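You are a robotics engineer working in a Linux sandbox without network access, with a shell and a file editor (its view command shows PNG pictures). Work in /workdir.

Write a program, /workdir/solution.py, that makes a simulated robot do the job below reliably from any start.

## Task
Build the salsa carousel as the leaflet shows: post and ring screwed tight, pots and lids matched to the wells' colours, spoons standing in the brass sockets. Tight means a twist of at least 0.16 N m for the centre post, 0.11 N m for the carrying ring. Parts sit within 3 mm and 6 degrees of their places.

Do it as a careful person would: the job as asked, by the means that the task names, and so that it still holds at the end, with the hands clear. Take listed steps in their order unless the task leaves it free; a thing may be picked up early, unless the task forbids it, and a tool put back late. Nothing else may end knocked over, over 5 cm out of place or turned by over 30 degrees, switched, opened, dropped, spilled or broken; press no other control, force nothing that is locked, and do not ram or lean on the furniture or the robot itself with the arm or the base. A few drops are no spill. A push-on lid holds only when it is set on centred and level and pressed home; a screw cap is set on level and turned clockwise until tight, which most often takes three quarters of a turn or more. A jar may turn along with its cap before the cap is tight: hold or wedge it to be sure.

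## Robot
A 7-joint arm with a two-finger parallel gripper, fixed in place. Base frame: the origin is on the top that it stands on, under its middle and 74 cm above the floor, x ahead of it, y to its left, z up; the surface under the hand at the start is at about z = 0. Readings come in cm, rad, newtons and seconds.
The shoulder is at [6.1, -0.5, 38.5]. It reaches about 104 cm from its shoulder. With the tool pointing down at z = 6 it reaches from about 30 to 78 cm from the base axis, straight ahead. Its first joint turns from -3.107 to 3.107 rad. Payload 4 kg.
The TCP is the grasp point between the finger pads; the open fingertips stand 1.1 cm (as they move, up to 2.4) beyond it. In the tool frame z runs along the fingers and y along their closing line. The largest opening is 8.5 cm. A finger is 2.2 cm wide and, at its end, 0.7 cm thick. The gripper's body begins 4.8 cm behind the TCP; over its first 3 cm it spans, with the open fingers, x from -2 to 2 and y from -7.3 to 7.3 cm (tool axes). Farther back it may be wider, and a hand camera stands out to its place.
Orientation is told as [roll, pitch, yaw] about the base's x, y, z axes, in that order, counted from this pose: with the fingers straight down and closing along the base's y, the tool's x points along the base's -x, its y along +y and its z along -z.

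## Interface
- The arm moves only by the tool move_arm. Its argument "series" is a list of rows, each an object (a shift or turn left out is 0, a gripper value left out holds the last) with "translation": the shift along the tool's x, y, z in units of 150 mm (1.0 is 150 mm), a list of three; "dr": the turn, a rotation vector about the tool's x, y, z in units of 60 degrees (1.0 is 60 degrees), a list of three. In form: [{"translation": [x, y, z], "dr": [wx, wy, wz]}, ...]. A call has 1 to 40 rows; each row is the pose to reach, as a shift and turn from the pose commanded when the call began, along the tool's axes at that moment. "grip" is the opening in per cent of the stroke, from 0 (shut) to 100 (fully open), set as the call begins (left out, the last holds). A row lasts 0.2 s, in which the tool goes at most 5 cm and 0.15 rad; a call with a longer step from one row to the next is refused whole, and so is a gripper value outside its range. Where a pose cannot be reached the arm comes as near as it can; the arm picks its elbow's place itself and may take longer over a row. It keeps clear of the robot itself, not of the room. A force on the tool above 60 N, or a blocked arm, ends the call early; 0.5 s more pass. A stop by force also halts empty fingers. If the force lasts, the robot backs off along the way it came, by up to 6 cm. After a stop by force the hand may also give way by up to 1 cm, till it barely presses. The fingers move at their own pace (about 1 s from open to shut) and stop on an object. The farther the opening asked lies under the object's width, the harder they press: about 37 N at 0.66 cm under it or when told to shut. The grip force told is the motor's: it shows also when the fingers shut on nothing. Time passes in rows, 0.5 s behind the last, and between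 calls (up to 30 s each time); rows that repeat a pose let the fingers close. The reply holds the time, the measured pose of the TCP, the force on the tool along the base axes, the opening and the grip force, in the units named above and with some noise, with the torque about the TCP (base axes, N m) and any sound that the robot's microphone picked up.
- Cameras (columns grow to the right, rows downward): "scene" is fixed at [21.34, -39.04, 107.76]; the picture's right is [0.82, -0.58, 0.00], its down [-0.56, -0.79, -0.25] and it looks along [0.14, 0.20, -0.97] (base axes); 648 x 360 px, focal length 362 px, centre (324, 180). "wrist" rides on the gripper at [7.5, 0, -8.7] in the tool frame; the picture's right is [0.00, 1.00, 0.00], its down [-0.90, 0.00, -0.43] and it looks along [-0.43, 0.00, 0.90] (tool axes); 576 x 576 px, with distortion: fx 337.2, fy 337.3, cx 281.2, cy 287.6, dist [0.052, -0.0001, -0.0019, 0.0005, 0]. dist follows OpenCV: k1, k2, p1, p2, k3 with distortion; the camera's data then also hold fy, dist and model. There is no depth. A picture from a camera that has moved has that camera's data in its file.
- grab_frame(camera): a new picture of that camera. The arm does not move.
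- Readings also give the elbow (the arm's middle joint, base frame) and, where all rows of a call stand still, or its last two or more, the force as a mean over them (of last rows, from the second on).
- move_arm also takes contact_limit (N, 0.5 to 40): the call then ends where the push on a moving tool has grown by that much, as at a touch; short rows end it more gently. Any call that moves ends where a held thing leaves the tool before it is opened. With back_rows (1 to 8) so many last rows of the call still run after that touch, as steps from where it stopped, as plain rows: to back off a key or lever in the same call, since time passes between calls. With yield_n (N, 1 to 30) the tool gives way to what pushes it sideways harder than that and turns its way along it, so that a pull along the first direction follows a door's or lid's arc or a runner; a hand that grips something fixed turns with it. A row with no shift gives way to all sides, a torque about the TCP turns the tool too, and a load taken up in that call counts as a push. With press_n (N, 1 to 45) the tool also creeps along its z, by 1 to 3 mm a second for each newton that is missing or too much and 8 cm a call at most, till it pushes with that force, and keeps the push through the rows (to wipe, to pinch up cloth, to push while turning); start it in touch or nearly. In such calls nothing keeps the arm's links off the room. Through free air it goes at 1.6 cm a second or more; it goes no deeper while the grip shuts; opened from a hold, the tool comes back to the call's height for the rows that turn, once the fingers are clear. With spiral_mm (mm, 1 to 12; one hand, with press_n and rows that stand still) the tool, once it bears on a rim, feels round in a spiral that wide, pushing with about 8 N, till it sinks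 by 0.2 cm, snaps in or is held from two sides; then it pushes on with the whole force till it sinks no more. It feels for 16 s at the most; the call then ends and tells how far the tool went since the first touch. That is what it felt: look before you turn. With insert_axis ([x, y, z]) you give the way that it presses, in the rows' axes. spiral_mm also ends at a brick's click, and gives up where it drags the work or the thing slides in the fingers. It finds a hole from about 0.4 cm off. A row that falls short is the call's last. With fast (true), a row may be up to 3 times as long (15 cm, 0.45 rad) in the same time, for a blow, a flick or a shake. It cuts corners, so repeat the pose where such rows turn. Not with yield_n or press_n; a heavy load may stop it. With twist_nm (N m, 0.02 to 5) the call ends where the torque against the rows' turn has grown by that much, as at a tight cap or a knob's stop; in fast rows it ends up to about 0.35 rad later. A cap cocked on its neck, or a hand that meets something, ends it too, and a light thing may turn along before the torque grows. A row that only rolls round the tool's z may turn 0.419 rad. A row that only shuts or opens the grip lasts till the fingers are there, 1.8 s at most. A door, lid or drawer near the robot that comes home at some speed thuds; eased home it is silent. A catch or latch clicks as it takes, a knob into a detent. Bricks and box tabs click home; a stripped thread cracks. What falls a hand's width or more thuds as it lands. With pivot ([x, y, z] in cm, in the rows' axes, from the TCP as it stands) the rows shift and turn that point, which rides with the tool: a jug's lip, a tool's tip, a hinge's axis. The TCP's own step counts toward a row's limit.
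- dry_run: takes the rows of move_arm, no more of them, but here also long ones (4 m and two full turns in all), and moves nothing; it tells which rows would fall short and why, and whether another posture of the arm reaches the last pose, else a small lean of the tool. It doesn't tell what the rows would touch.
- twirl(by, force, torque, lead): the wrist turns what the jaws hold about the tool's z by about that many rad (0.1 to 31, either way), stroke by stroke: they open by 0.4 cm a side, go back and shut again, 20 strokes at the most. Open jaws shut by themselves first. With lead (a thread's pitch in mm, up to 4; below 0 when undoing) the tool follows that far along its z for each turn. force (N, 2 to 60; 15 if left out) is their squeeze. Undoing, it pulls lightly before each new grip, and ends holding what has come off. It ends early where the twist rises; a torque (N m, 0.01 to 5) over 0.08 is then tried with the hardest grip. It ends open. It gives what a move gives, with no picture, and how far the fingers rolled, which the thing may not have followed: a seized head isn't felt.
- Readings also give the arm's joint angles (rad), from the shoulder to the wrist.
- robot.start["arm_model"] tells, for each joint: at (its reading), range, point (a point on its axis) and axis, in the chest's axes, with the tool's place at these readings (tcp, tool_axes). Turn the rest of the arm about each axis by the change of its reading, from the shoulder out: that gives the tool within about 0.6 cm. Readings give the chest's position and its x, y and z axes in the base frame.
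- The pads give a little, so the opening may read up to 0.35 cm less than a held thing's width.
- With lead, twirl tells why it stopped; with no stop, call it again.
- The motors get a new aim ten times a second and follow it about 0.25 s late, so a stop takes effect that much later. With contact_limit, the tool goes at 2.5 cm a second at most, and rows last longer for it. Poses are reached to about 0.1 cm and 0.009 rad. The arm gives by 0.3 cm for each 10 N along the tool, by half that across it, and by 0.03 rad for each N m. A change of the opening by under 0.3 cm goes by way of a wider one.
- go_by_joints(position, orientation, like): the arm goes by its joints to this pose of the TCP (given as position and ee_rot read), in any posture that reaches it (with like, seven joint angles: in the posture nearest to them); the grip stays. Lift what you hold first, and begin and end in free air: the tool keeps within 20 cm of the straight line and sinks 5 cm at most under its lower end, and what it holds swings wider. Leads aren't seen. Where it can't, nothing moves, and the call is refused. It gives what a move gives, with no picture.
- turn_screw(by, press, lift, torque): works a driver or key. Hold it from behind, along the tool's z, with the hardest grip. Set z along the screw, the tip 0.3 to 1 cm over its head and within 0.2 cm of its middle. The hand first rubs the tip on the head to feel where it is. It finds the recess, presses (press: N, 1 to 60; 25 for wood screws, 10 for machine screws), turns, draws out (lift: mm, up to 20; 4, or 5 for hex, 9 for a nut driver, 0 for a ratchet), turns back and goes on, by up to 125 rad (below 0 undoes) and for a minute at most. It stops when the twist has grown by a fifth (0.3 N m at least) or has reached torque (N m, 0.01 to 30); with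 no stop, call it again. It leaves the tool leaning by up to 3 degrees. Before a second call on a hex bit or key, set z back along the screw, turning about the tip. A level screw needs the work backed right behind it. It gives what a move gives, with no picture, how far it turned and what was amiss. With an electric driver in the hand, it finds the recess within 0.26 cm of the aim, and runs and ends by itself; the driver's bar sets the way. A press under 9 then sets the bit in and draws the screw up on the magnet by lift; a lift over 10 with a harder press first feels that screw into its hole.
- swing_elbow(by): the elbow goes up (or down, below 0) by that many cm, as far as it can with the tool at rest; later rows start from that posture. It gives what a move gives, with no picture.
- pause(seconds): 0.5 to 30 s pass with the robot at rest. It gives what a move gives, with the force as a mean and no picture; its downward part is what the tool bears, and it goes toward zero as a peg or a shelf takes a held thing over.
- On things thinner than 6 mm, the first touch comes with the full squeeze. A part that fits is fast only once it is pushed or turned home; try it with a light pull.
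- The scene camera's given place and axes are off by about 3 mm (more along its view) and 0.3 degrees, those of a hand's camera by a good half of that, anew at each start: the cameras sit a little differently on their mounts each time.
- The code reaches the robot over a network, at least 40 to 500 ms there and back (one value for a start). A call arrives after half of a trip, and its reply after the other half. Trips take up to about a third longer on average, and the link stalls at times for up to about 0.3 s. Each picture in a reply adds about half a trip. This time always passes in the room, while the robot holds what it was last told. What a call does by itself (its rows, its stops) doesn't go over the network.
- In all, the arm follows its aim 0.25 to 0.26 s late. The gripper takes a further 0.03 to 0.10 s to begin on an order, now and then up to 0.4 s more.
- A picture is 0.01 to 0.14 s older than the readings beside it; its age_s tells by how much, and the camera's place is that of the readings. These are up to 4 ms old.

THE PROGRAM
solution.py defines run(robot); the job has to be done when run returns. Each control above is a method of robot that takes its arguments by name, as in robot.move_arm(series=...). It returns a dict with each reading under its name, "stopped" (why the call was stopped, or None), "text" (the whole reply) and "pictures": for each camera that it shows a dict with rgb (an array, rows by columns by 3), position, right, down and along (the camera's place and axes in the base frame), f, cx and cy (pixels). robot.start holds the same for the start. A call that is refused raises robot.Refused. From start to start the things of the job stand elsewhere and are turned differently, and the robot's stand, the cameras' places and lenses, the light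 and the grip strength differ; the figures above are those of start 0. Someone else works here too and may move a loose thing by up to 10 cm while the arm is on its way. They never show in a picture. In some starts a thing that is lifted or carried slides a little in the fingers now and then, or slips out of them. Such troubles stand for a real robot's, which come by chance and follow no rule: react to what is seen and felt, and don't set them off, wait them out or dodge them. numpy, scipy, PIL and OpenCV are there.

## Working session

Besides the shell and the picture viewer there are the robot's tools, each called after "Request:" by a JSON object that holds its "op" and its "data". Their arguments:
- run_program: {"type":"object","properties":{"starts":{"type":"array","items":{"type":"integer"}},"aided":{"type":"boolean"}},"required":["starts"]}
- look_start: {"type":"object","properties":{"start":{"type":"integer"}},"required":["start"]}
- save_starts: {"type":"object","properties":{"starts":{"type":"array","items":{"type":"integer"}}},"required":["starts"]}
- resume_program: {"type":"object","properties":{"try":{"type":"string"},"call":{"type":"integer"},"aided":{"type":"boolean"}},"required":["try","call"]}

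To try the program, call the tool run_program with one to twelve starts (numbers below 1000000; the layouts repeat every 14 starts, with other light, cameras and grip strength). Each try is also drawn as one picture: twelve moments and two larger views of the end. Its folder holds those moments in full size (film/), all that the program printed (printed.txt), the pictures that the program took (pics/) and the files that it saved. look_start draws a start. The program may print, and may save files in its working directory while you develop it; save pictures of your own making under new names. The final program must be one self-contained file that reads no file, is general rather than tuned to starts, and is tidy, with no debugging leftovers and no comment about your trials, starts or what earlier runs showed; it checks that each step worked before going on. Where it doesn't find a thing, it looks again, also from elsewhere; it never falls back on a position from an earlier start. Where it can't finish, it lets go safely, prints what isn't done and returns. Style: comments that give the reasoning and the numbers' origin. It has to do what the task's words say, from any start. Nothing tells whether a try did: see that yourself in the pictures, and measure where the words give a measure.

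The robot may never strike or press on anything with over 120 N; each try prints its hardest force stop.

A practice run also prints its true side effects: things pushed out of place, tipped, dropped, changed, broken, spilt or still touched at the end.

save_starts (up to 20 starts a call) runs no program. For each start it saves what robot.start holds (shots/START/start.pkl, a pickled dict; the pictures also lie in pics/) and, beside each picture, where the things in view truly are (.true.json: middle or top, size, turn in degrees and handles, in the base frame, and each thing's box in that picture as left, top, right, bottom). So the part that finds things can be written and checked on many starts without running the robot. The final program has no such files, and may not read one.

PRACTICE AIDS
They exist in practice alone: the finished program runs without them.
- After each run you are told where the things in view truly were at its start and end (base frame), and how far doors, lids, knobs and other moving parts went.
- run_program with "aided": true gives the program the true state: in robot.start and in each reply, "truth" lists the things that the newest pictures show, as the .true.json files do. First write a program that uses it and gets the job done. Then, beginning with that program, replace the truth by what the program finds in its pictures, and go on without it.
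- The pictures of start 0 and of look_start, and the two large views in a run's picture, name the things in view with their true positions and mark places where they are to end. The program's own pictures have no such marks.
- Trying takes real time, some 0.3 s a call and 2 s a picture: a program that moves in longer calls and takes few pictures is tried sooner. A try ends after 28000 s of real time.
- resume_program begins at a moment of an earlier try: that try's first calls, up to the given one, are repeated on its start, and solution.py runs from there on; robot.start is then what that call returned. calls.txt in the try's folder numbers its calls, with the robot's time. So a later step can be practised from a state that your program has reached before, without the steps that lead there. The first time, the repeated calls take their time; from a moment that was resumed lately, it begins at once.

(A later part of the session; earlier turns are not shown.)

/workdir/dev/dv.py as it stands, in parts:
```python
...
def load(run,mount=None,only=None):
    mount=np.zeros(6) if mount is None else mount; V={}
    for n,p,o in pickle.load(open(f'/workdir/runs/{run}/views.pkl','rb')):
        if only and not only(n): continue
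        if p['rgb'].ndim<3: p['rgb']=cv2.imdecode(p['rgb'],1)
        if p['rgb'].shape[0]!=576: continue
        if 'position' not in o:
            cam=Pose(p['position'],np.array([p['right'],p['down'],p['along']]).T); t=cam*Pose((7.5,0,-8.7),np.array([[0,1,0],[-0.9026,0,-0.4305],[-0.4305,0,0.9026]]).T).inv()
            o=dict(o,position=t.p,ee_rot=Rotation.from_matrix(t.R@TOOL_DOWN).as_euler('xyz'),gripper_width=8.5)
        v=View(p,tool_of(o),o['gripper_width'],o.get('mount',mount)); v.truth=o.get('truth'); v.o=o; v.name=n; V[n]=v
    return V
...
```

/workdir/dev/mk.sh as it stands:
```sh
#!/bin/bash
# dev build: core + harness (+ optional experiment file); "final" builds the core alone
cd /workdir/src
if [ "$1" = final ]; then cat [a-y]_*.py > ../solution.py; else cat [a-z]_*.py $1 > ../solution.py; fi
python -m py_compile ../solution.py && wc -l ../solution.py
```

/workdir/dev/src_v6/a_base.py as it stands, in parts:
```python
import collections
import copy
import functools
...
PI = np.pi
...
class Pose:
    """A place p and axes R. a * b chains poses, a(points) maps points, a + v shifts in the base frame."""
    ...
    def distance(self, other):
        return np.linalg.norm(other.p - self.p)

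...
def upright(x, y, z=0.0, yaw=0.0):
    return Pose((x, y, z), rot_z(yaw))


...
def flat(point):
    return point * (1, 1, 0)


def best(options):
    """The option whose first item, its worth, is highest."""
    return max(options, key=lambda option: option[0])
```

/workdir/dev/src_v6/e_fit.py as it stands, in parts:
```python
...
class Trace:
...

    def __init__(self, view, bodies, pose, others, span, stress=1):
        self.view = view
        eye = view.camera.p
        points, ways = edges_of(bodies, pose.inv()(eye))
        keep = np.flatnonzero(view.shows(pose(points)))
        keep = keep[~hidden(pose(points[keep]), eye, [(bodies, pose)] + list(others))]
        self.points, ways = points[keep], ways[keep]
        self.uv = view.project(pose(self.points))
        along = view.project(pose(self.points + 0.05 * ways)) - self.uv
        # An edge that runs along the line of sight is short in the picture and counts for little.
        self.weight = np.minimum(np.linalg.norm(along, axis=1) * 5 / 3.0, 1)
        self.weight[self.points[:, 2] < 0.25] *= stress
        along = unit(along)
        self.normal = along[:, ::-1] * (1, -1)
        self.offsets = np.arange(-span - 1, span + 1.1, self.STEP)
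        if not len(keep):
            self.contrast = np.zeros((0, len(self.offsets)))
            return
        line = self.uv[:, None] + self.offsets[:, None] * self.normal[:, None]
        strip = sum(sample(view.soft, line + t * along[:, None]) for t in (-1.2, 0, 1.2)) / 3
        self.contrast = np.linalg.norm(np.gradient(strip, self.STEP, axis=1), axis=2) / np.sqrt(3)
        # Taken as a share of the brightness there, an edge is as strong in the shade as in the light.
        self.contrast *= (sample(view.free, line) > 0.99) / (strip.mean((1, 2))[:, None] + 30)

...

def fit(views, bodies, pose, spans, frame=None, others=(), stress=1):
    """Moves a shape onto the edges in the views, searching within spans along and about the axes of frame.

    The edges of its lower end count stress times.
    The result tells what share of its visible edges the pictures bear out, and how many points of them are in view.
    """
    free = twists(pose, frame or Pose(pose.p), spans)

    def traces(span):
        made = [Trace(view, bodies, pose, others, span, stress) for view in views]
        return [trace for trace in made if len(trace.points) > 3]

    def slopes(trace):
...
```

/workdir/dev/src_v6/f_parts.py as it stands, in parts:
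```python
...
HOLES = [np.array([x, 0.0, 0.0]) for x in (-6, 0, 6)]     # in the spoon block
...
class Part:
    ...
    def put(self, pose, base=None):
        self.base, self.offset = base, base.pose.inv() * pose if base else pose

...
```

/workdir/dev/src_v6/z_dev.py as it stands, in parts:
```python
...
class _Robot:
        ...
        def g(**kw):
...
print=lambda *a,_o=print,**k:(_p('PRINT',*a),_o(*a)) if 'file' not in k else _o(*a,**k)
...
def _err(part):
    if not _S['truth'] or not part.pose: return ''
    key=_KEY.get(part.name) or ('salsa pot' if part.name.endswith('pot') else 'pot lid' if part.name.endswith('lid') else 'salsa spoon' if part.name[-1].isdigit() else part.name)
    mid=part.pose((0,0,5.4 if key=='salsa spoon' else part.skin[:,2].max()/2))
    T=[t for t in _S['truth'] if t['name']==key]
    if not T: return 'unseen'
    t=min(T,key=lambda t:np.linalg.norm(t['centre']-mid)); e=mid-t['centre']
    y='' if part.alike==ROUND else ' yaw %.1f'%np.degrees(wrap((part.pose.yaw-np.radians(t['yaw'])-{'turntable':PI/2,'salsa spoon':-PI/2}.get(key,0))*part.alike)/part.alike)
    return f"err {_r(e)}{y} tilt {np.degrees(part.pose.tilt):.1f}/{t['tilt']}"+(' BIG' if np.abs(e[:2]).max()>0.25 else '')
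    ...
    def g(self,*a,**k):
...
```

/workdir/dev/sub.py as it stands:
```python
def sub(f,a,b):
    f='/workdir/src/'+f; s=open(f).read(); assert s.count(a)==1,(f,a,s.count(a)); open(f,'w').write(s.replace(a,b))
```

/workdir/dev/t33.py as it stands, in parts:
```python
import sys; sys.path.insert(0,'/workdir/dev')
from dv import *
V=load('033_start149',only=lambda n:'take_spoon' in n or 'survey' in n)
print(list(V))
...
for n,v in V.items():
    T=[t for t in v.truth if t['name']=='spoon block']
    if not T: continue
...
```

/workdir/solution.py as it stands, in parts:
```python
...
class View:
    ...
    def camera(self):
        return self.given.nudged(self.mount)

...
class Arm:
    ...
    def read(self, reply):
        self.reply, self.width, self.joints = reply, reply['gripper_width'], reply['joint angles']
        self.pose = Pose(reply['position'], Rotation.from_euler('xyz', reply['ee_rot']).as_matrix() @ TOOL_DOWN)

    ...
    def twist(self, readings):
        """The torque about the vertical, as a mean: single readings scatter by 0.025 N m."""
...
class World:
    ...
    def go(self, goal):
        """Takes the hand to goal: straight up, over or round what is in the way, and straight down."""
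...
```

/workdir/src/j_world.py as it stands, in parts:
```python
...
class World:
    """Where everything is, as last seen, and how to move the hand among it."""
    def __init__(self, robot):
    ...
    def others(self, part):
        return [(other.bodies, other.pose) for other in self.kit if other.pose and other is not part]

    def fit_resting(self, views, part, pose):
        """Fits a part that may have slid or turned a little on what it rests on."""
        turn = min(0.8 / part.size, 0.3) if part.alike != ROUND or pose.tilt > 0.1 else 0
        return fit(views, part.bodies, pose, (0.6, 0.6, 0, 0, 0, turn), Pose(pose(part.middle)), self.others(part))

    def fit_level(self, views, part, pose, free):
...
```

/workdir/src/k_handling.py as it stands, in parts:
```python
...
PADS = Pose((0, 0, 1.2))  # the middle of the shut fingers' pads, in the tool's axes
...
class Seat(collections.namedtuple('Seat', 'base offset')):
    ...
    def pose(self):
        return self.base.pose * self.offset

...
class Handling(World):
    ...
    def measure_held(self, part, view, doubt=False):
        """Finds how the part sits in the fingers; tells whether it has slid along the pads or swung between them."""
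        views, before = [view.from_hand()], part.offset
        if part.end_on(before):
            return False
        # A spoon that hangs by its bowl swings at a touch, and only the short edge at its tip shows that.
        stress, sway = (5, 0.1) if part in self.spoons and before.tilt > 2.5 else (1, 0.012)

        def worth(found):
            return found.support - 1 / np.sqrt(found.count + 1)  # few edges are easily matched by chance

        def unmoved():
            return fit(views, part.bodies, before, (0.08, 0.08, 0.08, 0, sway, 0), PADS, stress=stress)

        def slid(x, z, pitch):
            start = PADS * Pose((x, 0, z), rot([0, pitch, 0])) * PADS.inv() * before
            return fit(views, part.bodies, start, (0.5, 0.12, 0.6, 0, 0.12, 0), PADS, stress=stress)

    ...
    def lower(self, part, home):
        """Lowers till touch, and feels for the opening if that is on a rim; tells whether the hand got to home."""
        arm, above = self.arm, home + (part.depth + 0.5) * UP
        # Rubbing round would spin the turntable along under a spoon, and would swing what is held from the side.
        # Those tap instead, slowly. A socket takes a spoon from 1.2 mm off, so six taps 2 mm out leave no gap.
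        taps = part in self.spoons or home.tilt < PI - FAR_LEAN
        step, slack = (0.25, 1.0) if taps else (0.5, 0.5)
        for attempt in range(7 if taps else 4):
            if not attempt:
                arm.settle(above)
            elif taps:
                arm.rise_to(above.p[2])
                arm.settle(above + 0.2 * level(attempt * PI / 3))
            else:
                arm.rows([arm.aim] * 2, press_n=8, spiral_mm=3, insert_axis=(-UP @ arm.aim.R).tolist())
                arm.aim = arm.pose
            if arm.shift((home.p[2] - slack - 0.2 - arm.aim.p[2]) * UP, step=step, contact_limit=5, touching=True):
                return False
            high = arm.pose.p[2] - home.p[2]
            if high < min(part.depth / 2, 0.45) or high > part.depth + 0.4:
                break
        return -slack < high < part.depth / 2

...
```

View /tmp/a.png

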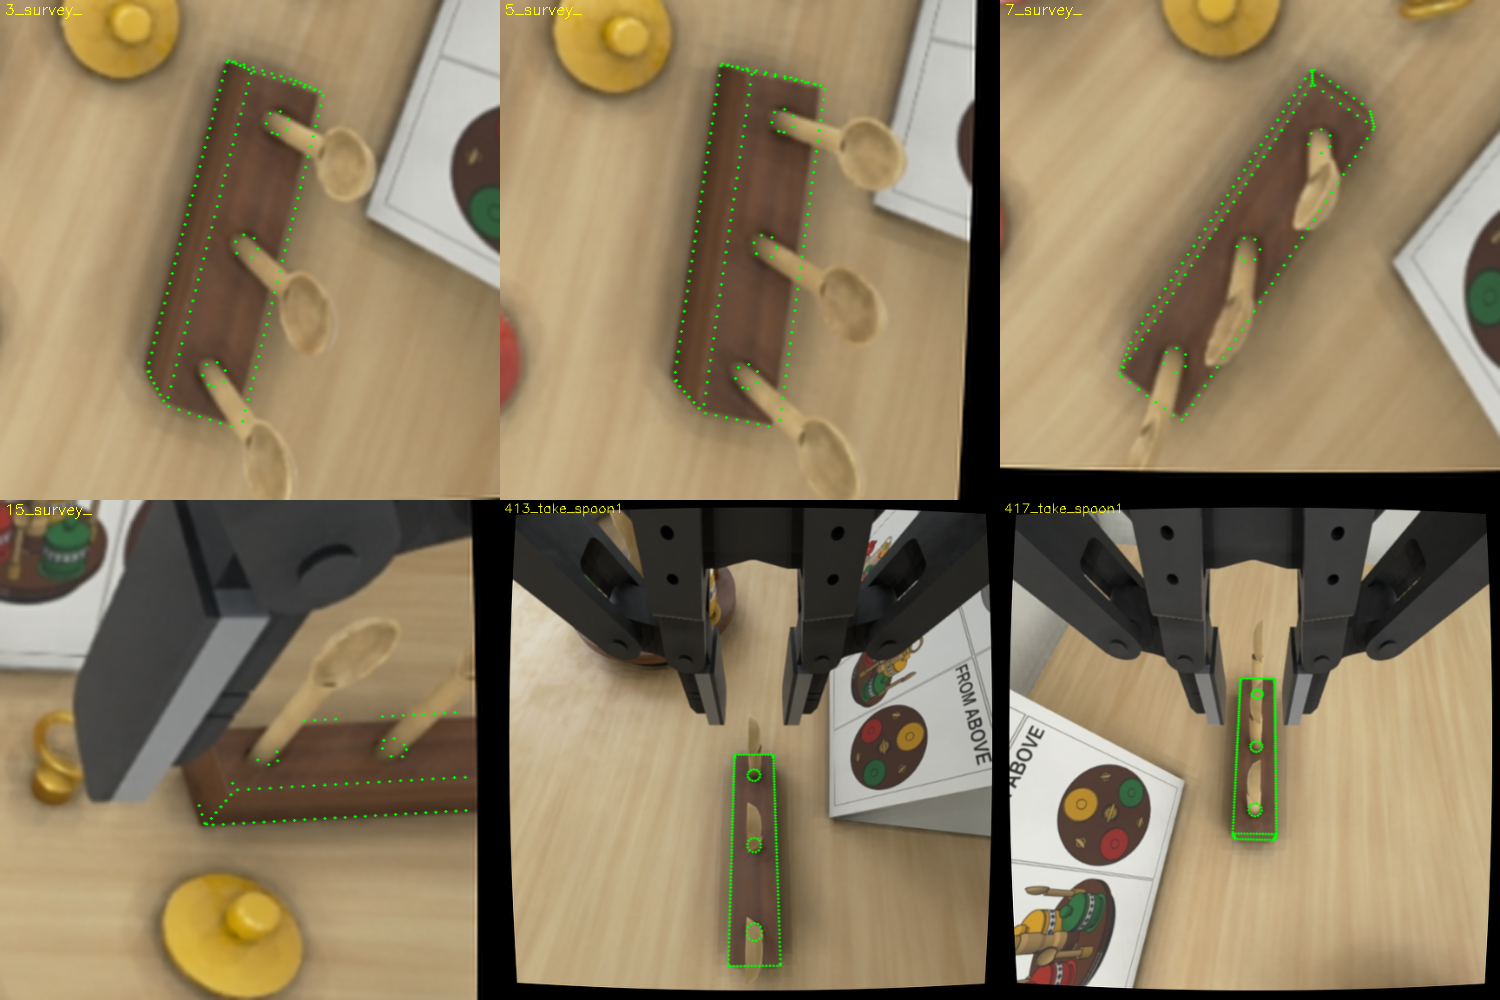

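```bash
cd /workdir; python - <<'E'
import sys; sys.path.insert(0,'/workdir/dev')
from sub import sub
sub('j_world.py','''        return fit(views, part.bodies, pose, (0.6, 0.6, 0, 0, 0, turn), Pose(pose(part.middle)), self.others(part))
''','''        others, options = self.others(part), []
        for along in range(-5, 6) if part is self.block else [0]:  # its long sides fit wherever it is along them
            start = pose * Pose((along, 0, 0))
            found = fit(views, part.bodies, start, (0.6, 0.6, 0, 0, 0, turn), Pose(start(part.middle)), others)
            options.append((found.support + 0.04 * (along == 0), found))
        return best(options)[1]
''')
sub('k_handling.py','(0.25, 1.0) if taps else (0.5, 0.5)','(0.25, 1.0) if taps else (0.5, 0.45)')
sub('k_handling.py','min(part.depth / 2, 0.45)','min(part.depth / 2, slack)')
E
cat > dev/t34.py <<'E'
import sys; sys.path.insert(0,'/workdir/dev')
from dv import *
import time
def world():
    w=World.__new__(World); g=World.__init__.__globals__; A=g['Arm']; g['Arm']=lambda r:None
    w.__init__(None); g['Arm']=A; return w
rng=np.random.default_rng(0)
for run in sorted(glob.glob('/workdir/runs/'+sys.argv[1]+'*')):
    run=os.path.basename(run)
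    try: V=load(run,only=lambda n:'take_spoon' in n or 'survey' in n)
    except Exception as e: continue
    out=[]
    S=[v for n,v in V.items() if 'survey' in n]; R=[v for n,v in V.items() if 'survey' not in n]
    if not R: continue
    for v in S: v.mount=R[0].mount
    for vs in [S]+[[v] for v in R[:6]]:
        T=[t for v in vs for t in v.truth if t['name']=='spoon block']
        if not T: continue
        p=upright(*T[0]['centre'][:2],0,np.radians(T[0]['yaw']))
        w=world(); res=[]
        for off in (0,rng.choice([-1,1])*rng.uniform(1,4.5)):
            w.block.put(p*Pose((off,0,0)))
            if len(vs)==1:
                for s,h in zip(w.spoons,HOLES):
                    if any(t['name']=='salsa spoon' and np.linalg.norm(flat(t['centre']-p(h)))<1 for t in vs[0].truth): s.base,s.offset=w.block,upright(*h[:2],0.6,PI/2)
            f=w.fit_resting(vs,w.block,w.block.pose); e=f.pose.distance(p)
            res.append('%.2f'%f.support+('' if e<0.3 else '(!%.1f)'%e))
        out.append('/'.join(res))
    print(run,' '.join(out),flush=True)
E
export OMP_NUM_THREADS=1; time (python dev/t34.py 033_ > /tmp/a.txt &  python dev/t34.py 029_ > /tmp/b.txt; wait); cat /tmp/a.txt /tmp/b.txt
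```

```text
033_start108 0.79/0.78 0.85/0.84(!0.6) 0.87/0.88 0.87/0.86 0.92/0.85 0.91/0.87 0.82/0.72
033_start109 0.71/0.72 0.88/0.87 0.86/0.82 0.79/0.86 0.85/0.81(!1.1) 0.86/0.83 0.74/0.72
033_start149 0.81/0.81 0.90/0.86 0.87/0.90 0.87/0.85 0.88/0.87 0.88/0.86 0.74/0.69
033_start176 0.74/0.74 0.82/0.84 0.81/0.82 0.84/0.84 0.89/0.90 0.91/0.88 0.77/0.77
033_start224 0.78/0.79 0.86/0.83 0.89/0.88 0.78/0.83 0.76/0.77 0.85/0.78 0.89/0.73(!0.9)
033_start85 0.72/0.72 0.89/0.90 0.93/0.95 0.88/0.86 0.91/0.89 0.87/0.89 0.84/0.76
033_start9 0.77/0.78 0.82/0.86(!3.2) 0.92/0.91 0.92/0.95 0.94/0.90 0.94/0.90 0.88/0.85
033_start97 0.69/0.69 0.84/0.81(!1.6) 0.92/0.90 0.82/0.83 0.89/0.85 0.93/0.88 0.87/0.86
033_start98 0.71/0.71 0.84/0.84 0.88/0.90 0.80/0.83 0.81/0.84 0.77/0.78 0.84/0.80
033_start99 0.81/0.81 0.80/0.76(!0.5) 0.94/0.96 0.87/0.91 0.79/0.80 0.79/0.75 0.69/0.78
029_start116 0.80/0.81 0.90/0.89 0.94/0.98 0.91/0.91 0.92/0.90 0.90/0.88 0.87/0.79
029_start130 0.70/0.69 0.83/0.67(!1.1) 0.76/0.76 0.81/0.79 0.78/0.73 0.82/0.72 0.58/0.52
029_start135 0.85/0.84 0.82/0.83 0.93/0.95 0.91/0.90 0.88/0.85 0.79/0.81 0.72/0.80
029_start139 0.79/0.80 0.88/0.82(!0.3) 0.95/0.93 0.90/0.90 0.92/0.91 0.93/0.89 0.75/0.69
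029_start143 0.84/0.84 0.91/0.86(!0.4) 0.87(!0.4)/0.82(!1.5) 0.90/0.90 0.78/0.76 0.83/0.82 0.71/0.68
029_start162 0.73/0.73 0.77/0.76 0.92/0.94 0.84/0.85 0.79/0.82 0.84/0.84 0.72/0.67
029_start195 0.66/0.67 0.63/0.60(!3.2) 0.85/0.84 0.84/0.89 0.81/0.74 0.82/0.76 0.65/0.66
029_start198 0.65/0.65 0.88/0.87 0.85/0.91 0.88/0.88 0.83/0.79 0.75/0.72 0.71/0.64(!0.5)
029_start229 0.79/0.79 0.88/0.88 0.82/0.78 0.86/0.84(!3.7) 0.92/0.89 0.92/0.95 0.80/0.74
029_start61 0.76/0.76 0.87/0.82 0.88/0.85 0.83/0.74(!0.3) 0.88/0.91 0.89/0.86 0.72/0.65(!0.7)
real	0m55.679s
user	1m46.578s
sys	0m0.704s
```

```bash
cd /workdir; python - <<'E'
import sys; sys.path.insert(0,'/workdir/dev')
from sub import sub
sub('e_fit.py','others, span, stress=1):','others, span, ends=None):')
sub('e_fit.py','''        self.weight[self.points[:, 2] < 0.25] *= stress
''','''        if ends:
            self.weight[ends(*self.points.T)] *= 5
''')
sub('e_fit.py','frame=None, others=(), stress=1):','frame=None, others=(), ends=None):')
sub('e_fit.py','''    The edges of its lower end count stress times.
''','''    ends(x, y, z) picks out the short edges that alone place a long thing along its length; they count five times.
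''')
sub('e_fit.py','others, span, stress) for','others, span, ends) for')
sub('k_handling.py','''        stress, sway = (5, 0.1) if part in self.spoons and before.tilt > 2.5 else (1, 0.012)
''','''        tip, sway = (lambda x, y, z: z < 0.25, 0.1) if part in self.spoons and before.tilt > 2.5 else (None, 0.012)
''')
sub('k_handling.py','(0.08, 0.08, 0.08, 0, sway, 0), PADS, stress=stress)','(0.08, 0.08, 0.08, 0, sway, 0), PADS, ends=tip)')
sub('k_handling.py','0.12, 0), PADS, stress=stress)','0.12, 0), PADS, ends=tip)')
sub('j_world.py','''        others, options = self.others(part), []
        for along in range(-5, 6) if part is self.block else [0]:  # its long sides fit wherever it is along them
            start = pose * Pose((along, 0, 0))
            found = fit(views, part.bodies, start, (0.6, 0.6, 0, 0, 0, turn), Pose(start(part.middle)), others)
            options.append((found.support + 0.04 * (along == 0), found))
''','''        # The block's long sides fit wherever it is along them, so it is tried at several places.
        shifts, ends = (range(-6, 7), lambda x, y, z: abs(x) > 7.95) if part is self.block else ([0], None)
        others, options = self.others(part), []
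        for shift in shifts:
            start = pose * Pose((shift, 0, 0))
            found = fit(views, part.bodies, start, (0.6, 0.6, 0, 0, 0, turn), Pose(start(part.middle)), others, ends)
            options.append((found.support - 2 / np.sqrt(found.count + 1) + 0.04 * (shift == 0), found))
''')
E
export OMP_NUM_THREADS=1; time (python dev/t34.py 033_ > /tmp/a.txt &  python dev/t34.py 029_ > /tmp/b.txt; wait); cat /tmp/a.txt /tmp/b.txt
```

```text
033_start108 0.84/0.84 0.89/0.92 0.93/0.93 0.89/0.88 0.89/0.86 0.89/0.86 0.82/0.74
033_start109 0.79/0.79 0.91/0.89 0.76/0.79 0.76/0.92 0.84/0.88 0.86/0.84 0.76/0.66(!0.8)
033_start149 0.84/0.84 0.91/0.80 0.94/0.95 0.91/0.90 0.81/0.90 0.88/0.89 0.84/0.73
033_start176 0.80/0.81 0.86/0.77 0.87/0.86 0.88/0.92 0.79/0.83 0.79/0.83 0.77/0.74
033_start224 0.84/0.84 0.77/0.83 0.92/0.91 0.80/0.81 0.85/0.87 0.86/0.76 0.90/0.75
033_start85 0.78/0.78 0.92/0.92 0.83/0.98 0.93/0.86 0.95/0.91 0.90/0.90 0.85/0.72
033_start9 0.80/0.79 0.89/0.79(!3.2) 0.95/0.96 0.89/0.93 0.94/0.91 0.94/0.91 0.90/0.89
033_start97 0.78/0.78 0.87/0.77 0.92/0.93 0.90/0.90 0.91/0.89 0.93/0.89 0.86/0.87
033_start98 0.76/0.77 0.80/0.80 0.89/0.87 0.82/0.85 0.83/0.84 0.81/0.82 0.87/0.78
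033_start99 0.84/0.85 0.86/0.89 0.93/0.95 0.86/0.89 0.73/0.89 0.78/0.75 0.86/0.74
029_start116 0.86/0.85 0.90/0.90 0.97/0.98 0.93/0.88 0.90/0.89 0.90/0.85 0.85/0.75
029_start130 0.74/0.76 0.83/0.80 0.80/0.80 0.83/0.82 0.73/0.81 0.81/0.76 0.66/0.67
029_start135 0.86/0.86 0.84/0.86 0.94/0.95 0.92/0.91 0.93/0.90 0.85/0.84 0.75/0.75
029_start139 0.80/0.81 0.90/0.84 0.97/0.96 0.95/0.94 0.93/0.95 0.94/0.92 0.83/0.81
029_start143 0.88/0.88 0.93/0.82(!0.4) 0.89/0.88 0.93/0.92 0.76/0.75 0.88/0.83 0.78/0.71
029_start162 0.80/0.79 0.81/0.80 0.94/0.94 0.84/0.83 0.84/0.86 0.85/0.84 0.76/0.70
029_start195 0.71/0.72 0.73/0.65 0.92/0.92 0.81/0.84 0.83/0.79 0.83/0.77 0.70/0.73
029_start198 0.73/0.74 0.91/0.92 0.76/0.78 0.83/0.82 0.81/0.80 0.77/0.78 0.73/0.74
029_start229 0.85/0.85 0.91/0.92 0.86/0.82 0.93/0.73 0.92/0.90 0.93/0.97 0.78/0.80
029_start61 0.82/0.83 0.89/0.83 0.92/0.87 0.86/0.66(!1.3) 0.85/0.87 0.88/0.86 0.76/0.75
real	0m57.442s
user	1m48.363s
sys	0m0.481s
```

```bash
cd /workdir; python - <<'E'
import sys,glob; sys.path.insert(0,'/workdir/dev')
from sub import sub
sub('a_base.py','import collections\n','''"""Builds the salsa carousel: bearing ring, turntable, centre post, carrying ring, pots, lids and spoons.

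All places come from the wrist camera. Colours tell roughly where a thing is, and fitting its shape to the edges in
the picture tells it to about a millimetre. Each part is measured again just before it is gripped, in the fingers
over its seat, and after it has been let go. It is lowered till touch, and the two screws are turned till the wrist
feels the twist. What has been moved or has fallen is searched for, stood up if need be, and fitted anew.

Lengths are in cm and angles in rad, in the base frame unless said otherwise.
"""
import collections
''')
for f in sorted(glob.glob('src/[b-y]_*.py')):
    s=open(f).read(); open(f,'w').write('\n\n'+s.strip('\n')+'\n')
s=open('src/a_base.py').read(); open('src/a_base.py','w').write(s.strip('\n')+'\n')
E
dev/mk.sh final; awk 'length>120{print FILENAME":"FNR": "length}' solution.py; python -m pyflakes solution.py; python -m pycodestyle --max-line-length=120 solution.py | head; python - <<'E'
import ast,re,collections
s=open('/workdir/solution.py').read(); t=ast.parse(s)
defs=set()
for n in ast.walk(t):
    if isinstance(n,(ast.FunctionDef,ast.ClassDef)): defs.add(n.name)
    if isinstance(n,ast.Name) and isinstance(n.ctx,ast.Store): defs.add(n.id)
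    if isinstance(n,ast.Attribute) and isinstance(n.ctx,ast.Store): defs.add(n.attr)
    if isinstance(n,ast.arg): defs.add(n.arg)
    if isinstance(n,ast.alias): defs.add(n.asname or n.name)
uses={n.id for n in ast.walk(t) if isinstance(n,ast.Name) and isinstance(n.ctx,ast.Load)}|{n.attr for n in ast.walk(t) if isinstance(n,ast.Attribute) and isinstance(n.ctx,ast.Load)}
print(defs-uses)
for f in ast.walk(t):
    if isinstance(f,ast.FunctionDef):
        d={n.id for n in ast.walk(f) if isinstance(n,ast.Name) and isinstance(n.ctx,ast.Store)}|{a.arg for a in f.args.args}
        u={n.id for n in ast.walk(f) if isinstance(n,ast.Name) and isinstance(n.ctx,ast.Load)}
        if d-u-{'_','self'}: print(f.name,d-u)
E
grep -n "print(" solution.py
```

```text
1970 ../solution.py
{'_', '__add__', '__mul__', '__call__'}
edges {'eye'}
edges {'eye'}
1938:                print('%s: %s' % (name, trouble))
1969:            print(trouble)
1970:    print('Not done: ' + ', '.join(part.name for part in job.undone) if job.undone else 'The carousel is built.')
python3.13: No module named pyflakes
python3.13: No module named pycodestyle
```

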